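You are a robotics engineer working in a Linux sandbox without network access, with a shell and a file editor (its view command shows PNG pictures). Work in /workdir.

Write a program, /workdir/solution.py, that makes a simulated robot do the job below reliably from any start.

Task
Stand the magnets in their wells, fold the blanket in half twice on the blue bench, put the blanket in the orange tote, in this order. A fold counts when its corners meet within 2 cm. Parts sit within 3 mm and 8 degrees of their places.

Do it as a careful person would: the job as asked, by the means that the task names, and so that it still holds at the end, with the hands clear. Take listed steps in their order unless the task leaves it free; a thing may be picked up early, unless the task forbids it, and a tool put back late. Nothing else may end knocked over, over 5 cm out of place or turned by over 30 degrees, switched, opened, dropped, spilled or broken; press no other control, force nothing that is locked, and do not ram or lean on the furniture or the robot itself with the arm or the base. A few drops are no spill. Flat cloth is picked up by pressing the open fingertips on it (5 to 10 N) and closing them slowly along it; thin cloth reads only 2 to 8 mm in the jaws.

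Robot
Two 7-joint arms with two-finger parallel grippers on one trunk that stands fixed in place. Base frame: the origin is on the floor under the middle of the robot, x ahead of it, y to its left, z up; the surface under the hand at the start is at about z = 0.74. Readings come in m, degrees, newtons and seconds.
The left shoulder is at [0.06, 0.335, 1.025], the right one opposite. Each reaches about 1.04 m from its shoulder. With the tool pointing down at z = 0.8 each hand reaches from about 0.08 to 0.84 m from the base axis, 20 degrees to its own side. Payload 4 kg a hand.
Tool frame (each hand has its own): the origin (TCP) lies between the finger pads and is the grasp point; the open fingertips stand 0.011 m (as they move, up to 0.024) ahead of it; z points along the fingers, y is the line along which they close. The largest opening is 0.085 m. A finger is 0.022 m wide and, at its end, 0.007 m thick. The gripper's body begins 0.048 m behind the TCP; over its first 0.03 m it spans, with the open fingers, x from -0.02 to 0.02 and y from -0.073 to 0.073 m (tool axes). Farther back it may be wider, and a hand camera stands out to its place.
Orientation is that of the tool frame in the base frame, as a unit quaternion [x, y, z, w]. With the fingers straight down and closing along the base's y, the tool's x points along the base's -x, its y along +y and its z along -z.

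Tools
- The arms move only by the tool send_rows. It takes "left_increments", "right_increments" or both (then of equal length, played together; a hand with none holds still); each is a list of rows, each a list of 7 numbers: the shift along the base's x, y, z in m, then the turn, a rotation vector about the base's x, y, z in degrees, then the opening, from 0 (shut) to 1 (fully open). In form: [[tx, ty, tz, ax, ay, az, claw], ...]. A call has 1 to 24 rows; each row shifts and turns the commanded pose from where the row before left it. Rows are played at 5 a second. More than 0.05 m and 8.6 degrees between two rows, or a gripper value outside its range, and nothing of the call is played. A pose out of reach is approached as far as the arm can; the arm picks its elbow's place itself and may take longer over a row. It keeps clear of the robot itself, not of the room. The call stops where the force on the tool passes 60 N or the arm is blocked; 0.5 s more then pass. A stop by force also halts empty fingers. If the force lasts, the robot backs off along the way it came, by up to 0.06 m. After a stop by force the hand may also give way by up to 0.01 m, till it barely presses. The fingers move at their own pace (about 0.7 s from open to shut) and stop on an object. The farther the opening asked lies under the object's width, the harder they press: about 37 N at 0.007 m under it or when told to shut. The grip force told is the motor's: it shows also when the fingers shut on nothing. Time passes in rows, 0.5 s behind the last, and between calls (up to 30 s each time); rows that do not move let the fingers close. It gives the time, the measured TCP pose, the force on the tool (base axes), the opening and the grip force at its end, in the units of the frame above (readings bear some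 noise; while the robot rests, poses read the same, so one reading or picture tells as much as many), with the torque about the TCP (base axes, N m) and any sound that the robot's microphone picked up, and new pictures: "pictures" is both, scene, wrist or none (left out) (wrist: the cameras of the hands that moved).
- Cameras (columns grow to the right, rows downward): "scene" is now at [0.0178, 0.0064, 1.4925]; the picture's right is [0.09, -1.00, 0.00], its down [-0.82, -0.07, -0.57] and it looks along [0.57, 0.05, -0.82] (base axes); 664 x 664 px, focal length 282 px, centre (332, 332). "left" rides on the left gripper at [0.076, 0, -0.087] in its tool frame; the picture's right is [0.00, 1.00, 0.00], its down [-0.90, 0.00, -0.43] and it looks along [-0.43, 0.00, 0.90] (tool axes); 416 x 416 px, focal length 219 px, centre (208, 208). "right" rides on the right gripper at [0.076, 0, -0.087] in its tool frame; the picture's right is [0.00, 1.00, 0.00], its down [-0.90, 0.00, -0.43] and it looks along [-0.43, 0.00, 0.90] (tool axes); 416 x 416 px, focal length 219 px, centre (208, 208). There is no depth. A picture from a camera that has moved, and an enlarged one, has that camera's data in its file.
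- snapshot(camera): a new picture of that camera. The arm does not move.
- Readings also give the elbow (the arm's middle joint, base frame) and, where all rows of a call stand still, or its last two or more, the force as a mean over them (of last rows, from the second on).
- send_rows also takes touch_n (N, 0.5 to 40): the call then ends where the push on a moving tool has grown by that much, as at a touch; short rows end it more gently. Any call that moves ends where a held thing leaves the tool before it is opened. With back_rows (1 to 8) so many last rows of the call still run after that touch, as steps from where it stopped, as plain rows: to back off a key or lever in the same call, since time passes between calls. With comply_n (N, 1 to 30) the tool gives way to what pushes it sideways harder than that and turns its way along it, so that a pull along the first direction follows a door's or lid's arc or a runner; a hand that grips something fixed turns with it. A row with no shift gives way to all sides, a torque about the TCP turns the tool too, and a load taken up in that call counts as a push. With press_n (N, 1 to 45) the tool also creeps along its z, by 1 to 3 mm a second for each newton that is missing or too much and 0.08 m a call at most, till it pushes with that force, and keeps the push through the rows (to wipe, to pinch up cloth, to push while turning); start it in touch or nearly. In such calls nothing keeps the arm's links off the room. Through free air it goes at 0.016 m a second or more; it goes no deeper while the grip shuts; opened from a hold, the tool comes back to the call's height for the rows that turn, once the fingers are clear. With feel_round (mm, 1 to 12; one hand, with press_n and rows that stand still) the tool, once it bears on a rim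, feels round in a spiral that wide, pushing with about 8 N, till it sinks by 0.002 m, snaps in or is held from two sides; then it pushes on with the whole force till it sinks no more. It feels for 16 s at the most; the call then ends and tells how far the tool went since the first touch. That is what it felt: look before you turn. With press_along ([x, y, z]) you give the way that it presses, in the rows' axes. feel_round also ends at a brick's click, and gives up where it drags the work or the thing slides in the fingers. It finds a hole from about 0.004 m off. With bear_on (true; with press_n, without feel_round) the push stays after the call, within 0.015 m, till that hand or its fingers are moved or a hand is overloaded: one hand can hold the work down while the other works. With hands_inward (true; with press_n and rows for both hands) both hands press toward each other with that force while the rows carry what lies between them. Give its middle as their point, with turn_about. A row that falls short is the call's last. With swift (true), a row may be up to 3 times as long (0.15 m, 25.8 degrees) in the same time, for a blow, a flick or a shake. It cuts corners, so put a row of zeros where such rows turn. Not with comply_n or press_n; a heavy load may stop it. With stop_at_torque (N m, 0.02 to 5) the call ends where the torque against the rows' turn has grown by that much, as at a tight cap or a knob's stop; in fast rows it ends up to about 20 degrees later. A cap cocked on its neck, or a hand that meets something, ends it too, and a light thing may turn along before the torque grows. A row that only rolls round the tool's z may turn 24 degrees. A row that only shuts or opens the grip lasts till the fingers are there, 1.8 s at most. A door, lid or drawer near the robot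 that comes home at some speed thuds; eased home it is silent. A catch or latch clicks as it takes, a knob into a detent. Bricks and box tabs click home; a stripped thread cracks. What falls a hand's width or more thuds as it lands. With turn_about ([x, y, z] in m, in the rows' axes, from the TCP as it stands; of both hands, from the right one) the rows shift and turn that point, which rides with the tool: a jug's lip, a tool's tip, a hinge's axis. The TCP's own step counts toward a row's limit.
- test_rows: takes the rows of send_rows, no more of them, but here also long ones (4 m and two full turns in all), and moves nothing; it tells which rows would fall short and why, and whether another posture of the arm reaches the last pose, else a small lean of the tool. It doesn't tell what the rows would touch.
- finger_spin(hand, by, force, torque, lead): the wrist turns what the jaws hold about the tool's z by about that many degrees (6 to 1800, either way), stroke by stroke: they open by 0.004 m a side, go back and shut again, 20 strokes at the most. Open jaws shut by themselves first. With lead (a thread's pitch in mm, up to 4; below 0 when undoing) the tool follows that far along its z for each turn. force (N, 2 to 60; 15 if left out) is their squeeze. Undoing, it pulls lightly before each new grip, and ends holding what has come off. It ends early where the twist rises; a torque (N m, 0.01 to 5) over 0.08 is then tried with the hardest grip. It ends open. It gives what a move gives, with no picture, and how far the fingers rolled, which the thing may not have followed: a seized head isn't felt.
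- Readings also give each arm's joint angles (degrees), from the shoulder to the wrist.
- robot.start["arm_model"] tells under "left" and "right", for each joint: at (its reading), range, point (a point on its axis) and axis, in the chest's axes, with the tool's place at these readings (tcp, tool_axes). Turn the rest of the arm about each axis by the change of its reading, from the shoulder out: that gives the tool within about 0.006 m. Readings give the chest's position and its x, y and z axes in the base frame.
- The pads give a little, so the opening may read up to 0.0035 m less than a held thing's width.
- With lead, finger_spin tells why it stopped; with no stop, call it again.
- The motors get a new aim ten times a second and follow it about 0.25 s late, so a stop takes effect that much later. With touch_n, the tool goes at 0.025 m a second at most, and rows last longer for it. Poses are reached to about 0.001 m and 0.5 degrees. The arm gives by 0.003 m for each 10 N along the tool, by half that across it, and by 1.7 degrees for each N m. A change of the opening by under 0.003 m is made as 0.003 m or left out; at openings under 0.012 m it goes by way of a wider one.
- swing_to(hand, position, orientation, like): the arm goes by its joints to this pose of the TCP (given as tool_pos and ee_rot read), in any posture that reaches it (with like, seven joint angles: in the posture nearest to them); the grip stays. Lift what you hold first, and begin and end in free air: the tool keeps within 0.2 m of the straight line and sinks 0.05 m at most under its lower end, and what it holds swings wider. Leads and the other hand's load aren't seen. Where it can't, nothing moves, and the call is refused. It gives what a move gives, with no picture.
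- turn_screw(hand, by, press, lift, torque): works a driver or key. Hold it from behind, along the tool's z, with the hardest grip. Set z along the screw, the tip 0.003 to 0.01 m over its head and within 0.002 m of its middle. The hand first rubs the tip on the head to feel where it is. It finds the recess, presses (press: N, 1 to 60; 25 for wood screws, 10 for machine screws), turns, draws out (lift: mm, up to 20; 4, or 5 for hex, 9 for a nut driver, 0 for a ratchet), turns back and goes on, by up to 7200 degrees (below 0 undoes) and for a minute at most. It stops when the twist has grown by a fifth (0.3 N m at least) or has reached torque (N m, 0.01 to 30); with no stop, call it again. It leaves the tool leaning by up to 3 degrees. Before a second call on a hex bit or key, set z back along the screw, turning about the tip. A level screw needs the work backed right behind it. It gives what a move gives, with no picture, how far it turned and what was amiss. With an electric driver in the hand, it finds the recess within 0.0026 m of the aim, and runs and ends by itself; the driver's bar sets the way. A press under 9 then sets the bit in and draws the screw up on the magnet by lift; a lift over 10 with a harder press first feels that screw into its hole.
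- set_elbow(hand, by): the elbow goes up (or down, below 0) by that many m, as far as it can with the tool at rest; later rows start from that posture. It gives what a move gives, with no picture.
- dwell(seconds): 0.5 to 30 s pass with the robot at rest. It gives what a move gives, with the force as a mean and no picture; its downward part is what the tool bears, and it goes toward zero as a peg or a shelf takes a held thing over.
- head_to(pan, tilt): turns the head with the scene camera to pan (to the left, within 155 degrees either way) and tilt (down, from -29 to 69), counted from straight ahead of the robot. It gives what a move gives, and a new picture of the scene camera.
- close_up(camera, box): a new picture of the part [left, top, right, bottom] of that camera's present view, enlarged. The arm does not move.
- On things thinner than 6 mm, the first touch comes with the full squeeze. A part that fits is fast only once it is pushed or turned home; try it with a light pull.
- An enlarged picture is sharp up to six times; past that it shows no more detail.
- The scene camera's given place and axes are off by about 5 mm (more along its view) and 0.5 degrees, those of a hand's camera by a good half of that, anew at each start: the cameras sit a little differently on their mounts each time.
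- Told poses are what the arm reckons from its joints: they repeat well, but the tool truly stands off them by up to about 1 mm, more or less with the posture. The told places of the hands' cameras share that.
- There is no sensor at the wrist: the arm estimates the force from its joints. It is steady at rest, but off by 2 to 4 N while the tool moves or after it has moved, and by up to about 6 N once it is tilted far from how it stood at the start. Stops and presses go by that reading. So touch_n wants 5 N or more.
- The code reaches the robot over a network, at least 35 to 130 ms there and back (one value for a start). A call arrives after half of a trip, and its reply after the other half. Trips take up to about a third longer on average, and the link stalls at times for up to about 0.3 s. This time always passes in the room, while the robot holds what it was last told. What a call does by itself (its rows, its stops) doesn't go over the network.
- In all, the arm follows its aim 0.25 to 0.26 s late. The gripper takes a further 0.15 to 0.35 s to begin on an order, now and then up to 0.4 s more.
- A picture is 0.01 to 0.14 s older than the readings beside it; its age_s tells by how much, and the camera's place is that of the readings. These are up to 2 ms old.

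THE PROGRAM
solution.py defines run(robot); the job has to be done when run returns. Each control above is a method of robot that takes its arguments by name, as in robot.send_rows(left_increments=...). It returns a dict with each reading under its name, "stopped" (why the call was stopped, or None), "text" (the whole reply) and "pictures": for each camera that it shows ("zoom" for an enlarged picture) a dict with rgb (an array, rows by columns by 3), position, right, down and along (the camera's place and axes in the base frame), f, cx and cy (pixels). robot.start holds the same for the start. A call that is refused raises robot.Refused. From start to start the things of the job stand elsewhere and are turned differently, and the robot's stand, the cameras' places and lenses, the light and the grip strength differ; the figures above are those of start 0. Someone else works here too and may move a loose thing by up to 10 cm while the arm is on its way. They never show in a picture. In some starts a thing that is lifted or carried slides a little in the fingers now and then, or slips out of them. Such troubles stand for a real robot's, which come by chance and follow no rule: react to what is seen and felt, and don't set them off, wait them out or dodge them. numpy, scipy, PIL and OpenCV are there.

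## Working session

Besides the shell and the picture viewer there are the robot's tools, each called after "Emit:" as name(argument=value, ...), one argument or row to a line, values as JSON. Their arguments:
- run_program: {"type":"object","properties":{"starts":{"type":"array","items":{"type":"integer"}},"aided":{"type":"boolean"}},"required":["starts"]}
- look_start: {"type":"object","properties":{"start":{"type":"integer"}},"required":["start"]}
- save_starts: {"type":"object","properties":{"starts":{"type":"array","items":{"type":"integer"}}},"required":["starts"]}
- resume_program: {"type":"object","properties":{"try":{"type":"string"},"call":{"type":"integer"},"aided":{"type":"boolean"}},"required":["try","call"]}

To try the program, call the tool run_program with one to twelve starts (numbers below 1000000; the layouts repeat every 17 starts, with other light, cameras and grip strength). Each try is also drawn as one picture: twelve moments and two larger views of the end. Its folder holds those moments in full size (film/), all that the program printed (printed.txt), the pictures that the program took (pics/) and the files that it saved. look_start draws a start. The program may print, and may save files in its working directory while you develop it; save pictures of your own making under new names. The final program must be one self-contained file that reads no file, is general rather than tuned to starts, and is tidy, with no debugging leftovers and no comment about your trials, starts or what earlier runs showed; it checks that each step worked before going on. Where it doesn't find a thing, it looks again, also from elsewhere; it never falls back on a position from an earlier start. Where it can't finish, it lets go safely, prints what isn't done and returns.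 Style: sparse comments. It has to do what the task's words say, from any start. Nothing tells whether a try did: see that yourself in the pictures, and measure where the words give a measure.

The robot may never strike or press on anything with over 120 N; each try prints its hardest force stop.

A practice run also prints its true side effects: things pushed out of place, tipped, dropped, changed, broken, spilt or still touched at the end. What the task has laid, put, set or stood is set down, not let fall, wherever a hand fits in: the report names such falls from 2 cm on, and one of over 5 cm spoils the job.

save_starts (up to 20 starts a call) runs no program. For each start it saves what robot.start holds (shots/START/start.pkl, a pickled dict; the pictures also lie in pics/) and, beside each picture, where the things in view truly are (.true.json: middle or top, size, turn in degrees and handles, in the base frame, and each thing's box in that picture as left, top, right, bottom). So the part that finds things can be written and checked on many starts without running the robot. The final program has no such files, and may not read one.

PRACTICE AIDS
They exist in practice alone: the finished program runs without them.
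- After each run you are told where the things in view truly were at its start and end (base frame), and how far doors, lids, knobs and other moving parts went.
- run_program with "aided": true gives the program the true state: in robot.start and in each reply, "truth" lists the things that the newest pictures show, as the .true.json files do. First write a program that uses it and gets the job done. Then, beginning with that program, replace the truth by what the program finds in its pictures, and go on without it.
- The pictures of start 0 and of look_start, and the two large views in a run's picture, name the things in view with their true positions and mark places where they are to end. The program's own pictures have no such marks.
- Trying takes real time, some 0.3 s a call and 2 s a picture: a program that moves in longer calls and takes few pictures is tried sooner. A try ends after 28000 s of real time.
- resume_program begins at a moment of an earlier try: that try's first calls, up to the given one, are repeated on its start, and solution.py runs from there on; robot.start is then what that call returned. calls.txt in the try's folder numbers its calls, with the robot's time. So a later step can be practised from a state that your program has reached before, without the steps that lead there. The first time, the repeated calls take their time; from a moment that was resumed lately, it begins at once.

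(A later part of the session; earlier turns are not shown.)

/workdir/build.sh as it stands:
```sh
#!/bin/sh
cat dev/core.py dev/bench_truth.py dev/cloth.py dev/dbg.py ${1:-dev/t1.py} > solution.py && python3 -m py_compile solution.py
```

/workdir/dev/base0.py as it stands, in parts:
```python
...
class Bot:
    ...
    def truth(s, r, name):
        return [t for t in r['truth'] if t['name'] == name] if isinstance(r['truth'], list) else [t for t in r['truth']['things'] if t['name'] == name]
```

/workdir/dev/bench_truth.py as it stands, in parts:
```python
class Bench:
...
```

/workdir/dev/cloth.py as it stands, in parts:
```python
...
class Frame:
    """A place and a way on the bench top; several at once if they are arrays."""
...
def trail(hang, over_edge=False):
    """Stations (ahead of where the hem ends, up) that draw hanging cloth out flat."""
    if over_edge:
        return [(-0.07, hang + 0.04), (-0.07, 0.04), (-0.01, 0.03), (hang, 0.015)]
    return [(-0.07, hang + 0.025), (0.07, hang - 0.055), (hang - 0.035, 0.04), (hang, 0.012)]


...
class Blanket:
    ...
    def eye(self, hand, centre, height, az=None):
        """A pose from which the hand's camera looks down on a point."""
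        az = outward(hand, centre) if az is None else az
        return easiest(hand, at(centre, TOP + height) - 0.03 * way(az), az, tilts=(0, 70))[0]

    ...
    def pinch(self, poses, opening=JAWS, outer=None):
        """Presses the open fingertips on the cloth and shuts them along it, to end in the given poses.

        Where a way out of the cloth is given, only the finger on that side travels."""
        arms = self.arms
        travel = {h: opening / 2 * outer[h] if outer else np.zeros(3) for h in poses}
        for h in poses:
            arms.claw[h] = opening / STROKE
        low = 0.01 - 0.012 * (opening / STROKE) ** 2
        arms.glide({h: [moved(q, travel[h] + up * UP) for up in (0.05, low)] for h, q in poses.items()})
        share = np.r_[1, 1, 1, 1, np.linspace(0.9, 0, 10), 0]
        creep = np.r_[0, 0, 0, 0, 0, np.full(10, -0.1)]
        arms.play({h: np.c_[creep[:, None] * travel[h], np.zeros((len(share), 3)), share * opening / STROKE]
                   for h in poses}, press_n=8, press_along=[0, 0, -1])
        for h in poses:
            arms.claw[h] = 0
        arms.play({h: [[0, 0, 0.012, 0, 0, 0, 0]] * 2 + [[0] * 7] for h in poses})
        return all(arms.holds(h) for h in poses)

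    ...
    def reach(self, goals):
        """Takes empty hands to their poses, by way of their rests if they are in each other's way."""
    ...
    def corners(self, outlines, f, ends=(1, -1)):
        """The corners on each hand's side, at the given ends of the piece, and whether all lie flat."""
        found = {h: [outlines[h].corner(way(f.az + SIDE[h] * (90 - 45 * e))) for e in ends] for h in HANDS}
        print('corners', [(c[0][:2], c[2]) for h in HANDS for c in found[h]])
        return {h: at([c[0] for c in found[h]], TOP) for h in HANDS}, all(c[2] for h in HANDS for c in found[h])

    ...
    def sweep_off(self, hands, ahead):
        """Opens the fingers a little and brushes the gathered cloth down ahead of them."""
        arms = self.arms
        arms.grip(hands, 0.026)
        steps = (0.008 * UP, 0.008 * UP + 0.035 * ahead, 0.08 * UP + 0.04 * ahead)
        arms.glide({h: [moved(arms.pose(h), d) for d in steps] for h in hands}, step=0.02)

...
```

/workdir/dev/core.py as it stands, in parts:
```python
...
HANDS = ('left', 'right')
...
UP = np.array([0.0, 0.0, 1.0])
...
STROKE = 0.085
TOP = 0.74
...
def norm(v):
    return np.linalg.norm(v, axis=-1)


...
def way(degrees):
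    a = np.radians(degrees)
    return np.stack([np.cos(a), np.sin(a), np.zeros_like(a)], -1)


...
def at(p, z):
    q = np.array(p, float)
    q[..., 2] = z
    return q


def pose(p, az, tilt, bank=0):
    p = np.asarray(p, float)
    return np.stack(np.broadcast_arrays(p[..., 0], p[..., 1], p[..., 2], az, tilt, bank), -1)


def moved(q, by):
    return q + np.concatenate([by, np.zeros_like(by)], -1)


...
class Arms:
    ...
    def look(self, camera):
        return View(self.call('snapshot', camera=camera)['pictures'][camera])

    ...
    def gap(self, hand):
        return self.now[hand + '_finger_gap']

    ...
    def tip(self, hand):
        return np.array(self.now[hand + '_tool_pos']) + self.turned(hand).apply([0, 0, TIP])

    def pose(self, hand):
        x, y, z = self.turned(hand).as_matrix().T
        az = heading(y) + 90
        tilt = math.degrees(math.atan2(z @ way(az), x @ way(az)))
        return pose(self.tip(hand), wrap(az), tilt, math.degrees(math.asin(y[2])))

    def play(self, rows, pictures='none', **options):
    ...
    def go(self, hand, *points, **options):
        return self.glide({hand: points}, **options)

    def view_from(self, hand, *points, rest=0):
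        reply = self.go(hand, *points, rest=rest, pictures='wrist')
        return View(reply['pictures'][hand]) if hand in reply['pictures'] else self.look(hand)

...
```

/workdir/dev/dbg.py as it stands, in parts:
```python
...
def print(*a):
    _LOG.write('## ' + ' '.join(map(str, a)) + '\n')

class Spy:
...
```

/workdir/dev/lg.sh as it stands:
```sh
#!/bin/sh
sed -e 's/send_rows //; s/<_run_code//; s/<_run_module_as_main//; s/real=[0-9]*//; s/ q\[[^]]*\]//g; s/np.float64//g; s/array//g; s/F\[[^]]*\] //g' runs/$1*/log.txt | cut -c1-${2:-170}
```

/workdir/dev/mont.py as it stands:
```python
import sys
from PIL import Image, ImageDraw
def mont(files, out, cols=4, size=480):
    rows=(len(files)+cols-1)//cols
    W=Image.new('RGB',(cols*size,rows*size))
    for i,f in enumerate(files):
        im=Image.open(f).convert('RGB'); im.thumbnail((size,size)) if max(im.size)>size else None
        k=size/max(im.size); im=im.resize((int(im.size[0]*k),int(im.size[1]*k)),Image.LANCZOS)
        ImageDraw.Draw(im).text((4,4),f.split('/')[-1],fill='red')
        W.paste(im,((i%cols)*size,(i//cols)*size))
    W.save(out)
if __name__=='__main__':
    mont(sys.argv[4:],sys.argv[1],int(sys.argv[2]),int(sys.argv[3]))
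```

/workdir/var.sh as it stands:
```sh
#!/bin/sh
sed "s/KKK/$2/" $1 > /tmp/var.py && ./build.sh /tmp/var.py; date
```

View /workdir/v/m.png

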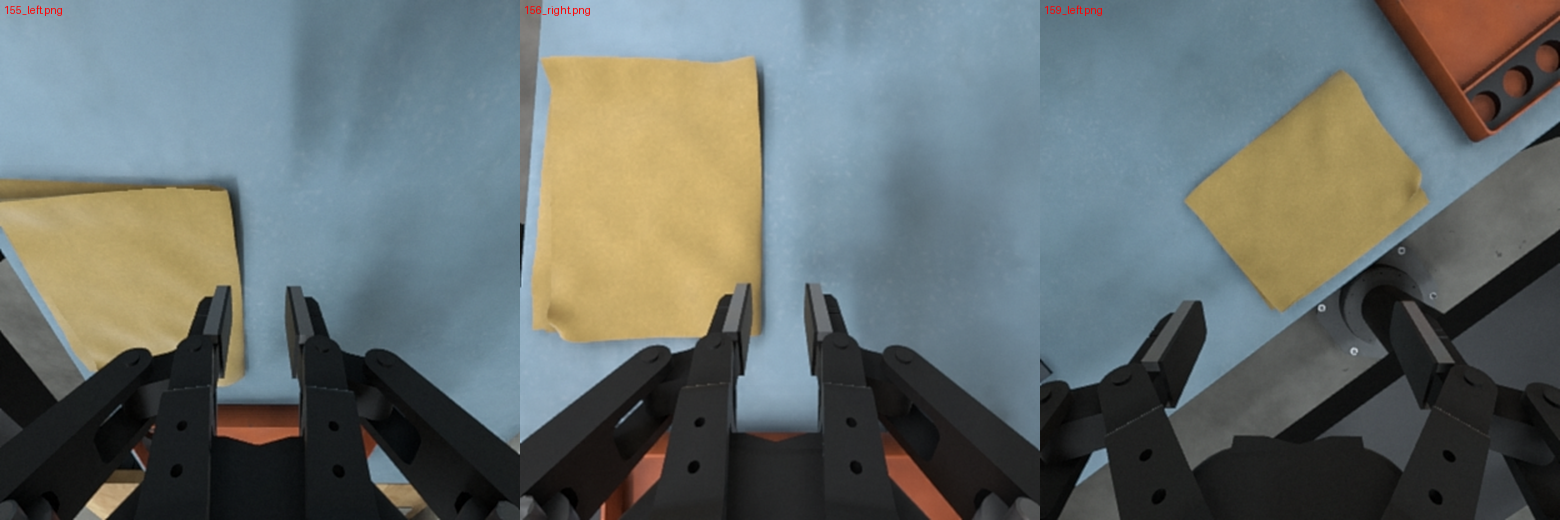

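```bash
cd /workdir && python3 - <<'EOF'
s=open('dev/cloth.py').read()
old=s[s.index("        share = np.r_[1, 1, 1, 1, np.linspace(0.9, 0, 10), 0]"):s.index("        for h in poses:\n            arms.claw[h] = 0\n")]
new='''        widths = np.r_[np.full(3, opening), np.linspace(opening, 0.014, round(opening / 0.007)), 0, 0]
        creep = np.diff(np.r_[opening, np.maximum(widths, 0.004)]) / opening
        arms.play({h: np.c_[creep[:, None] * travel[h], np.zeros((len(widths), 3)), widths / STROKE] for h in poses},
                  press_n=8, press_along=[0, 0, -1])
'''
s=s.replace(old,new)
open('dev/cloth.py','w').write(s)
EOF
cat > dev/t10.py <<'EOF'

def run(robot):
    robot = Spy(robot)
    try:
        arms = Arms(robot)
        arms.look('scene')
        bench = Bench(dict(centre=[0.52,-0.265,0.756], yaw=-90))
        b = Blanket.__new__(Blanket); b.arms, b.bench = arms, bench
        O = dict(opening=0.058, bite=0.036, side='long', extra=0.0)
        O.update(KKK); print(O)
        mm = lambda x: np.round(1000 * np.array(x)).astype(int).tolist()
        def state(name):
            c = robot.corners(); print(name, mm(c - c.mean(0)), 'worst', mm(max(norm(p - q) for p in c for q in c)), [arms.gap(h) for h in HANDS], robot.truth['blanket']['top_z'])
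        tote = Frame(bench.origin + 0.0275 * bench.ahead, 0.0)
        if O['side'] == 'long':
            out = way(0.0); q = pose(np.array([0.51 - O['bite'], 0.044, TOP]), 90, 10); length = 0.183; g = Frame(tote.origin + 0.008 * bench.left, -90.0); az = 0
        else:
            out = way(90.0); q = pose(np.array([0.42, 0.162 - O['bite'], TOP]), 0, 10); length = 0.235; g = Frame(tote.origin, 180.0); az = 90
        b.reach({'right': moved(q, 0.06 * UP)})
        b.pinch({'right': q}, O['opening'], outer={'right': out})
        arms.look('right')
        state('PINCH')
        hang = length - O['bite']
        track = [pose(g(a - length / 2, 0, up + 0.005), az, 10) for a, up in trail(hang)]
        arms.go('right', moved(q, (hang + 0.05) * UP), step=0.035, rest=2)
        p = arms.tip('right')
        arms.go('left', pose(at(p, 0.87) + 0.25 * way(60.0), -120, 80), pictures='both')
        state('HANG')
        arms.go('right', moved(track[0], 0.025 * UP), step=0.035, rest=2)
        arms.go('right', *track, step=0.028, pictures='both')
        state('LAID')
        b.sweep_off(['right'], g.ahead)
        arms.claw['right'] = 1.0
        arms.view_from('right', b.eye('right', tote.origin, 0.16, 0.0))
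        state('FREE')
    except Exception:
        print(_tb.format_exc())
        arms.look('scene')
EOF
./var.sh dev/t10.py "{}"
```

```text
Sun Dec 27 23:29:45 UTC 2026
```

Emit:
resume_program(
  try="033_start1",
  call=122,
  aided=true,
)

```text
start 1: the program ran to its end; ended at 391 s after 13 calls; force stops 0; side effects: none; picture: runs/034_start1/film.png
truly, at the start (base frame, m): magnet middle [0.575, -0.422, 0.757], turned 58.0 degrees; magnet middle [0.352, -0.42, 0.757], turned 84.0 degrees; magnet middle [0.464, -0.437, 0.757], turned -59.0 degrees; magnet middle [0.646, -0.451, 0.757], turned -143.0 degrees; magnet middle [0.78, -0.303, 0.757], turned -150.0 degrees; blanket middle [0.621, 0.149, 0.76], its own corners [[0.463, 0.176, 0.741], [0.582, 0.106, 0.741], [0.682, 0.225, 0.746], [0.626, 0.102, 0.741]], 23% lying open; blue bench top [0.625, 0.234, 0.74], turned 90.0 degrees; orange tote top [0.548, -0.265, 0.744], turned -90.0 degrees; spool washer middle [0.56, -0.585, 0.745], turned -90.0 degrees; small wire spool middle [0.45, -0.628, 0.769], turned -90.0 degrees; tote middle [0.52, -0.265, 0.756], turned -90.0 degrees; brake disc middle [0.56, -0.66, 0.745], turned -90.0 degrees; brake spring middle [0.61, -0.725, 0.75], turned -90.0 degrees; wing nut middle [0.61, -0.795, 0.75], turned -90.0 degrees
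truly, at the end (base frame, m): magnet middle [0.575, -0.422, 0.757], turned 58.0 degrees; magnet middle [0.352, -0.42, 0.757], turned 84.0 degrees; magnet middle [0.464, -0.437, 0.757], turned -59.0 degrees; magnet middle [0.646, -0.451, 0.757], turned -143.0 degrees; magnet middle [0.78, -0.303, 0.757], turned -150.0 degrees; blanket middle [0.536, -0.244, 0.753], its own corners [[0.477, -0.153, 0.754], [0.449, -0.178, 0.752], [0.434, -0.155, 0.754], [0.442, -0.155, 0.753]], 23% lying open; blue bench top [0.625, 0.234, 0.74], turned 90.0 degrees; orange tote top [0.548, -0.265, 0.744], turned -90.0 degrees; tote middle [0.52, -0.265, 0.756], turned -90.0 degrees; firebrick liner middle [0.64, 0.474, 0.803], turned -90.0 degrees; liner comb middle [0.64, 0.5, 0.752], turned -90.0 degrees; firebrick liner middle [0.64, 0.526, 0.803], turned -90.0 degrees; flue top middle [0.5, 0.497, 0.75], turned -90.0 degrees; fire grate middle [0.38, 0.5, 0.752], turned 0.0 degrees; spool washer middle [0.56, -0.585, 0.745], turned -90.0 degrees; small wire spool middle [0.45, -0.628, 0.769], turned -90.0 degrees
```

```bash
cd /workdir; sh dev/lg.sh 034 220 | grep -v '^     c'; ls runs/034*/pics/*.png; python3 dev/mont.py v/m.png 4 416 $(ls runs/034*/pics/*.png | tail -8)
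```

```text
[1] snapshot look t=None  scene
## {'opening': 0.058, 'bite': 0.036, 'side': 'long', 'extra': 0.0}
[2] reach t=364.6  right+left | l [0.534 0.495 1.06 ] gap 0.0847 g0.0 | r [0.474 0.045 0.799] gap 0.0853 g0.0
[3] pinch t=366.2   | r [0.503 0.044 0.744] gap 0.0585 g0.0
[4] pinch t=369.4   | r [0.478 0.045 0.745] gap 0.0044 g7.1
[5] pinch t=370.6   | r [0.476 0.043 0.764] gap 0.0044 g5.9
[6] snapshot look t=None  right
## PINCH [[-1, -3, -2], [13, 1, 2], [-11, 2, 1], [-2, 1, -1]] worst 24 [0.0847, 0.0044] 0.784
[7] _run_code t=373.2   | r [0.475 0.044 0.937] gap 0.0044 g6.2
[8] _run_code t=378.6  scene+left | l [0.598 0.27  0.877] gap 0.0847 g0.2
     > left hand out of reach, approached as far as the arm can: row 22 (row 22: joint 6 at its end (1 is at the shoulder); short by 0.009 m and 4.0 degrees)
## HANG [[20, 8, -14], [-19, 1, 18], [-3, -3, -4], [2, -5, -2]] worst 51 [0.0847, 0.0044] 0.957
[9] _run_code t=382.6   | r [ 0.547 -0.095  0.942] gap 0.0041 g6.0
[10] _run_code t=386.0  scene+right | r [ 0.548 -0.313  0.758] gap 0.0041 g5.2
## LAID [[26, 5, 4], [-3, -13, -3], [-17, 4, 1], [-8, 5, -2]] worst 43 [0.0847, 0.0041] 0.778
[11] grip<sweep_off t=387.1   | r [ 0.547 -0.313  0.757] gap 0.0258 g0.0
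[12] sweep_off t=389.5   | r [ 0.548 -0.353  0.838] gap 0.0258 g0.0
[13] view_from t=391.3  right | r [ 0.517 -0.265  0.899] gap 0.0853 g0.1
## FREE [[27, 7, 1], [-1, -18, -1], [-16, 5, 1], [-8, 5, 0]] worst 43 [0.0847, 0.0853] 0.78
runs/034_start1/pics/161_left.png
runs/034_start1/pics/161_right.png
runs/034_start1/pics/162_scene.png
runs/034_start1/pics/163_left.png
runs/034_start1/pics/163_right.png
runs/034_start1/pics/167_right.png
runs/034_start1/pics/169_left.png
runs/034_start1/pics/169_scene.png
runs/034_start1/pics/171_right.png
runs/034_start1/pics/171_scene.png
runs/034_start1/pics/174_right.png
```

View /workdir/v/m.png

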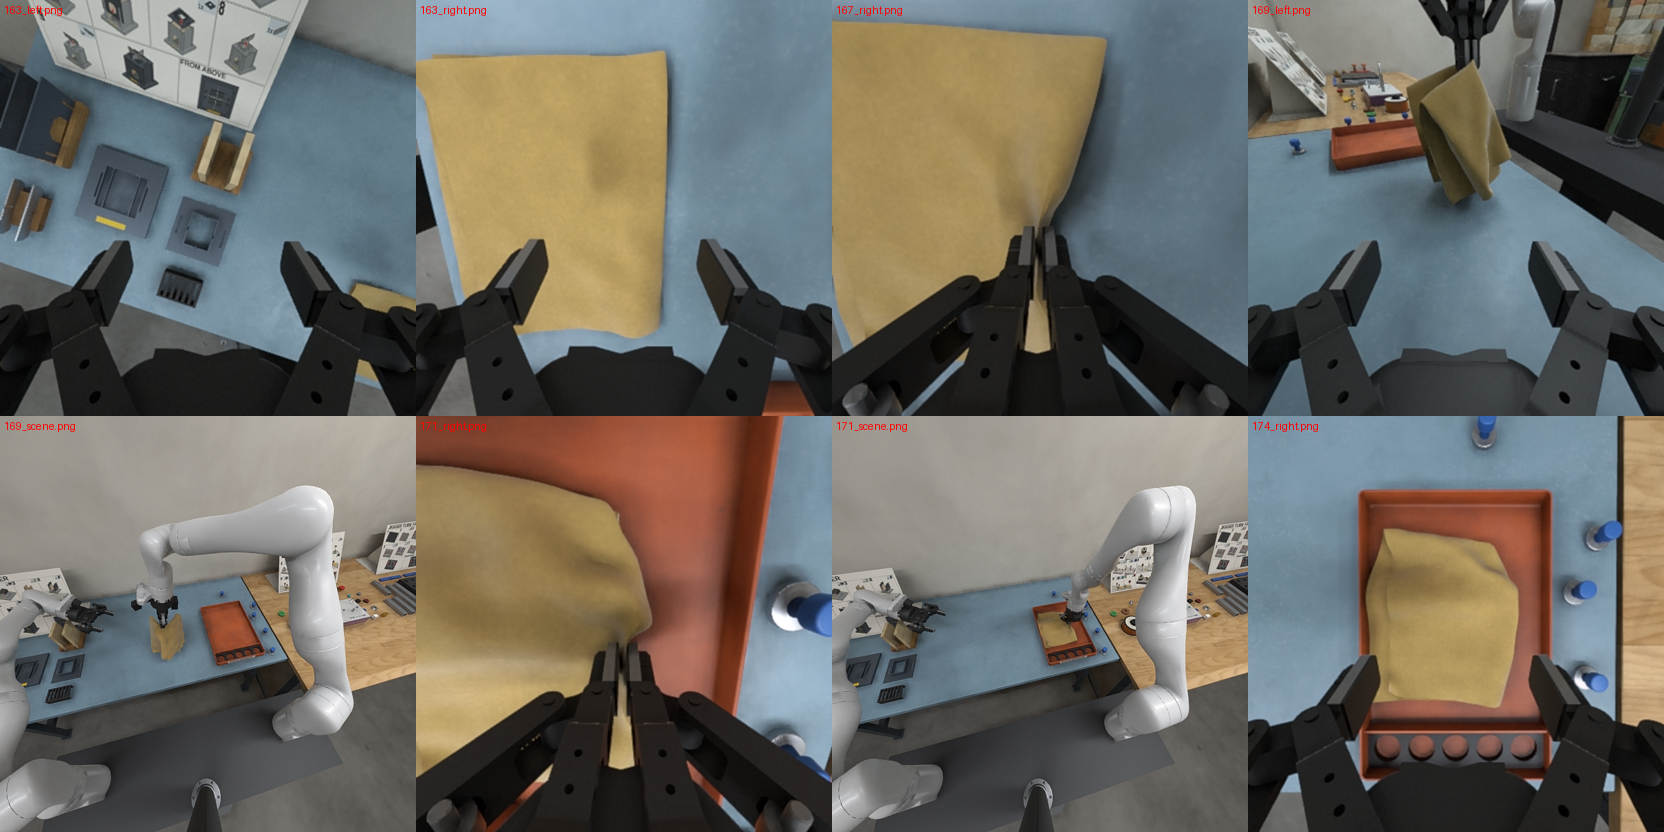

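```bash
cd /workdir && for r in 024 025 026 028 029 030 031 032; do echo == $r; sh dev/lg.sh $r 200 | grep -E "^\[[0-9]+\] pinch|opening" | head -7; done
```

```text
== 024
[10] pinch<pinch_hem<spread t=250.6   | l [0.49  0.283 0.744] gap 0.0585 g0.0 | r [ 0.512 -0.049  0.744] gap 0.0585 g0.1
[11] pinch<pinch_hem<spread t=255.3   | l [0.494 0.255 0.742] gap 0.002 g31.2 | r [ 0.513 -0.019  0.744] gap 0.0024 g31.1
[12] pinch<pinch_hem<spread t=256.4   | l [0.492 0.255 0.762] gap 0.0017 g30.3 | r [ 0.51  -0.02   0.762] gap 0.0024 g31.1
[20] pinch<fold<fold_twice t=284.8   | l [0.555 0.208 0.737] gap 0.0853 g0.0 | r [ 0.569 -0.085  0.737] gap 0.0853 g0.1
[21] pinch<fold<fold_twice t=292.1   | l [0.558 0.207 0.743] gap 0.0122 g31.1 | r [ 0.571 -0.084  0.743] gap 0.0024 g29.9
[22] pinch<fold<fold_twice t=293.3   | l [0.555 0.208 0.761] gap 0.0119 g29.1 | r [ 0.569 -0.085  0.762] gap 0.0024 g29.6
[33] pinch<fold<fold_twice t=330.8   | l [0.7   0.059 0.738] gap 0.0853 g0.2 | r [0.513 0.115 0.738] gap 0.0853 g0.2
== 025
[2] pinch t=284.7   | l [0.557 0.208 0.737] gap 0.0853 g0.0 | r [ 0.571 -0.085  0.738] gap 0.0853 g0.0
[3] pinch t=293.0   | l [0.559 0.208 0.743] gap 0.0031 g28.6 | r [ 0.573 -0.084  0.743] gap 0.0024 g30.9
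[4] pinch t=294.2   | l [0.558 0.208 0.763] gap 0.0031 g28.4 | r [ 0.572 -0.084  0.763] gap 0.0024 g30.4
== 026
== 028
## {'opening': 0.065, 'inset': 0.028, 'aim': 0.0, 'tilts': (0, 25)}
[2] pinch t=326.1   | l [0.553 0.088 0.743] gap 0.0653 g0.0 | r [0.378 0.082 0.742] gap 0.0649 g0.0
[3] pinch t=337.4   | l [0.554 0.087 0.743] gap 0.0136 g26.9 | r [0.379 0.084 0.747] gap 0.0048 g8.3
[4] pinch t=339.1   | l [0.553 0.088 0.762] gap 0.0112 g27.8 | r [0.378 0.082 0.765] gap 0.0044 g7.7
== 029
## {'opening': 0.065, 'inset': 0.028, 'aim': 0.005, 'tilts': (0, 25)}
[2] pinch t=326.1   | l [0.553 0.083 0.743] gap 0.0653 g0.0 | r [0.378 0.077 0.743] gap 0.0649 g0.0
[3] pinch t=336.3   | l [0.555 0.081 0.742] gap 0.0061 g7.9 | r [0.379 0.078 0.746] gap 0.0136 g28.9
[4] pinch t=337.9   | l [0.553 0.083 0.761] gap 0.0031 g31.3 | r [0.379 0.077 0.765] gap 0.0133 g27.3
== 030
## {'opening': 0.065, 'inset': 0.028, 'aim': -0.005, 'tilts': (0, 25)}
[2] pinch t=326.1   | l [0.552 0.093 0.743] gap 0.0653 g0.0 | r [0.378 0.087 0.742] gap 0.0649 g0.0
[3] pinch t=336.5   | l [0.555 0.093 0.742] gap 0.0054 g3.6 | r [0.379 0.087 0.747] gap 0.0129 g30.7
[4] pinch t=338.1   | l [0.553 0.093 0.762] gap 0.0037 g31.3 | r [0.377 0.087 0.766] gap 0.0129 g30.7
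== 031
## {'opening': 0.085, 'inset': 0.028, 'aim': 0.0, 'tilts': (0, 25)}
[2] pinch t=326.1   | l [0.553 0.088 0.738] gap 0.0853 g0.0 | r [0.378 0.082 0.737] gap 0.0847 g0.0
[3] pinch t=337.4   | l [0.555 0.088 0.742] gap 0.0068 g4.2 | r [0.379 0.084 0.746] gap 0.0071 g3.6
[4] pinch t=339.1   | l [0.553 0.088 0.761] gap 0.0037 g31.3 | r [0.378 0.082 0.765] gap 0.0037 g30.7
== 032
## {'opening': 0.05, 'inset': 0.028, 'aim': 0.0, 'tilts': (0, 25)}
[2] pinch t=326.1   | l [0.553 0.088 0.746] gap 0.0503 g0.0 | r [0.378 0.082 0.745] gap 0.05 g0.0
[3] pinch t=335.7   | l [0.554 0.088 0.742] gap 0.0024 g31.0 | r [0.379 0.084 0.747] gap 0.0044 g5.1
[4] pinch t=336.8   | l [0.553 0.088 0.762] gap 0.0024 g31.3 | r [0.378 0.082 0.765] gap 0.0041 g3.4
```

```bash
cd /workdir && sed -n '/def pair/,/def across/p;/def lay(self/,$p' dev/cloth.py
```

```text
    def pair(self, options):
        """The best of both hands' choices taken together, and its cost."""
        (a, left), (b, right) = (options[h] for h in HANDS)
        cost = left[..., :, None] + right[..., None, :] + self.hazard({'left': a[..., :, None, :], 'right': b[..., None, :, :]})
        cost = cost.reshape(left.shape[:-1] + (-1,))
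        i, j = np.divmod(cost.argmin(-1), right.shape[-1])
        return {'left': pick(a, i), 'right': pick(b, j)}, cost.min(-1)

    def astride(self, f, width):
        """The best poses for pinching the two ends of a crease, and their cost."""
        turns, leans = np.repeat([-90, 90], 7), np.tile(np.arange(-20, 41, 10), 2)
        q = {h: pose(f(0, SIDE[h] * (width / 2 - INSET))[..., None, :], f.az[..., None] + turns, leans) for h in HANDS}
        return self.pair({h: (q[h], strain(h, q[h]) + ((leans - 10) / 80) ** 2) for h in HANDS})

    def track(self, start, grips, f, sign, length, over_edge):
        """Both hands' choices on the way that lifts the held line and lays the piece down in the frames f."""
        width = norm(grips['left'][:3] - grips['right'][:3])
        by_hem = length > 0.6 * LONG
        hang = length - (HEM if by_hem else GATHER)
        stations = [f.shifted(sign * (a - length / 2), up) for a, up in trail(hang, over_edge)]
        lift = [Frame(at(start.origin + s * (stations[0].origin - start.origin), TOP + r * (hang + 0.045)),
                      start.az + s * (f.az - start.az)) for s, r in ((0.1, 0.5), (0.3, 1), (0.65, 1))]
        for g in lift + stations:
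            up = g.origin[..., 2].max() - TOP
            leeway = 15 * int(up / 0.028)
            freedom = {'swing': min(leeway, 45), 'roll': min(leeway, 15)} if by_hem else {'roll': min(leeway + 15, 30)}
            yield {h: choices(h, g(0, SIDE[h] * width / 2), q[3] + g.az - start.az, q[4] + 60 * up * by_hem,
                              (-20, 40 + 100 * up), **freedom) for h, q in grips.items()}

    def plan_laying(self, start, grips, length, width, outlook):
        """Where to lay the hanging piece down, which way to draw it, and whether over the bench's edge."""
        f = self.frames([(a * length / 2, s * width / 2, 0.02) for s in (1, -1) for a in (1, -1)], start.az, 60,
                        400 if length > 0.6 * LONG else 120)
        ways = [(f, -1, False)]
        if length < 0.6 * LONG:
            edge = self.bench.edge(width / 2 + 0.02).shifted(0.03 + length / 2)
            ways += [(f, 1, False), (Frame(edge.origin, start.az + wrap(edge.az - start.az)), 1, True)]
        plans = []
        for f, sign, over_edge in ways:
            cost = outlook(f) + norm(f.origin - start.origin) + abs(f.az - start.az) / 300 - 4 * over_edge
            for options in self.track(start, grips, f, sign, length, over_edge):
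                poses = {h: pick(q, c.argmin(-1)) for h, (q, c) in options.items()}
                cost = cost + sum(c.min(-1) for _, c in options.values()) + np.minimum(self.hazard(poses), 1)
            plans.append((cost.min(), f[cost.argmin()], sign, over_edge))
        print('laying', [(round(c, 1), f.origin[:2], float(f.az), s, e) for c, f, s, e in plans])
        return min(plans, key=lambda plan: plan[0])[1:]

    def across(self, f):
    def lay(self, start, grips, length, width, outlook):
        """Lifts what the hands have pinched and draws it out flat at a good place; gives that place and the way."""
        f, sign, over_edge = self.plan_laying(start, grips, length, width, outlook)
        track = [self.pair(options)[0] for options in self.track(start, grips, f, sign, length, over_edge)]
        for part, step, rest in ((track[:4], 0.04, 3), (track[4:], 0.028, 0)):
            self.arms.glide({h: [p[h] for p in part] for h in HANDS}, step=step, rest=rest)
            self.check_hold()
        return f, sign

    def smooth_off(self, f):
        """Opens the fingers along the bench, as they were shut, and strokes the corners outward."""
        arms, opening = self.arms, 0.04
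        share = np.r_[0, 0, 0, np.linspace(0.3, 1, 6), np.ones(7)]
        rows = {}
        for h in HANDS:
            out = SIDE[h] * f.left
            steps = np.diff(np.r_[0, share])[:, None] * opening / 2 * out
            steps[-6:-1] += 0.004 * (0.5 * out - f.ahead)
            rows[h] = np.c_[steps, np.zeros_like(steps), share * opening / STROKE]
            arms.claw[h] = opening / STROKE
        arms.play(rows, press_n=5, press_along=[0, 0, -1])
        arms.glide({h: [moved(arms.pose(h), 0.08 * UP)] for h in HANDS}, step=0.025)

    def sweep_off(self, hands, ahead):
        """Opens the fingers a little and brushes the gathered cloth down ahead of them."""
        arms = self.arms
        arms.grip(hands, 0.026)
        steps = (0.008 * UP, 0.008 * UP + 0.035 * ahead, 0.08 * UP + 0.04 * ahead)
        arms.glide({h: [moved(arms.pose(h), d) for d in steps] for h in hands}, step=0.02)

    def spread(self):
        """From a held short edge to a blanket that lies flat."""
        edge, grips = self.pinch_hem(self.lay_hem())
        f, _ = self.lay(edge, grips, LONG, SHORT, lambda g: 2 * self.astride(g, SHORT)[1])
        self.smooth_off(f)
        return f

    def fold(self, f, corners, length, trust, outlook):
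        """Lifts the piece by its crease, so that the halves hang together, and lays it down again."""
        f, width = crease(corners, trust)
        hover = {h: moved(q, (0.6 * length - 0.1) * UP) for h, q in self.astride(f, width)[0].items()}
        views = self.reach(hover)
        corners, flat = self.corners({h: Outline(views[h], self.bench, f.origin) for h in HANDS}, f)
        f, width = crease(corners, trust)
        print('crease', f.origin, f.az, width)
        grips = self.astride(f, width)[0]
        if not self.pinch(grips, STROKE):
            raise Setback('could not pinch the crease')
        f, sign = self.lay(f, grips, length / 2, width, outlook)
        self.sweep_off(HANDS, sign * f.ahead)
        return f, sign

    def measure(self, f, length, width):
        """The corners of the piece, which must lie flat and be of the given size."""
        outline = self.inspect(f.origin, 0.1 + 0.45 * max(length, width))
        corners, flat = self.corners({h: outline for h in HANDS}, f)
        print('size', [norm(corners[h][0] - corners[h][1]) for h in HANDS], norm(corners['left'] - corners['right']), outline.area / length / width)
        return corners

    def fold_twice(self, f):
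        corners = self.measure(f, LONG, SHORT)
        f, sign = self.fold(f, corners, LONG, {h: 1 for h in HANDS}, lambda g: 2 * self.across(g).min(0))
        turn = (90, -90)[self.across(f).argmin()]
        hinge = -sign * turn // 90
        f = Frame(f.origin, f.az + turn)
        corners = self.measure(f, SHORT, LONG / 2)
        f, _ = self.fold(f, corners, SHORT, {h: 0.4 if SIDE[h] == hinge else 1 for h in HANDS},
                         lambda g: 2 * self.handle(g, hinge)[1])
        corners = self.measure(f, SHORT / 2, LONG / 2)
        return crease(corners, {h: 1 for h in HANDS})[0], hinge

    # Into the tote

    def handle(self, f, hinge):
        """The best pose of the right hand for pinching the packet's closed short side, and its cost."""
        spot = f(0, hinge * (LONG / 4 - 0.036))
        q, cost = zip(*(easiest('right', spot, f.az + turn, 10, (-20, 40)) for turn in (0, 180)))
        return np.where((cost[0] < cost[1])[..., None], *q), np.minimum(*cost)

    def put_away(self, f, hinge):
        arms, tote = self.arms, Frame(self.bench.origin + 0.0275 * self.bench.ahead, heading(self.bench.ahead))
        q = self.handle(f, hinge)[0]
        self.reach({'right': moved(q, 0.08 * UP)})
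        if not self.pinch({'right': q}, outer={'right': hinge * f.left}):
            raise Setback('could not pinch the packet')
        hang = LONG / 2 - 0.036
        tracks = [[easiest('right', tote(a, 0, up + 0.006), tote.az + turn, 10, (-20, 30), 0, LEAN * turn / 90, 15 * min(int(up / 0.03), 2))
                   for a, up in trail(LONG / 4, hang)] for turn in (90, -90)]
        track = [p for p, _ in min(tracks, key=lambda t: sum(c for _, c in t))]
        lifted = easiest('right', at(f.origin, TOP + hang + 0.09), q[3], q[4], (-20, 60), roll=45)[0]
        arms.go('right', lifted, moved(track[0], 0.06 * UP), step=0.035, rest=3, pictures='scene')
        arms.go('right', *track, step=0.03, pictures='both')
        self.draw_off('right')
        self.reach({'right': self.eye('right', tote.origin, 0.2)})
```

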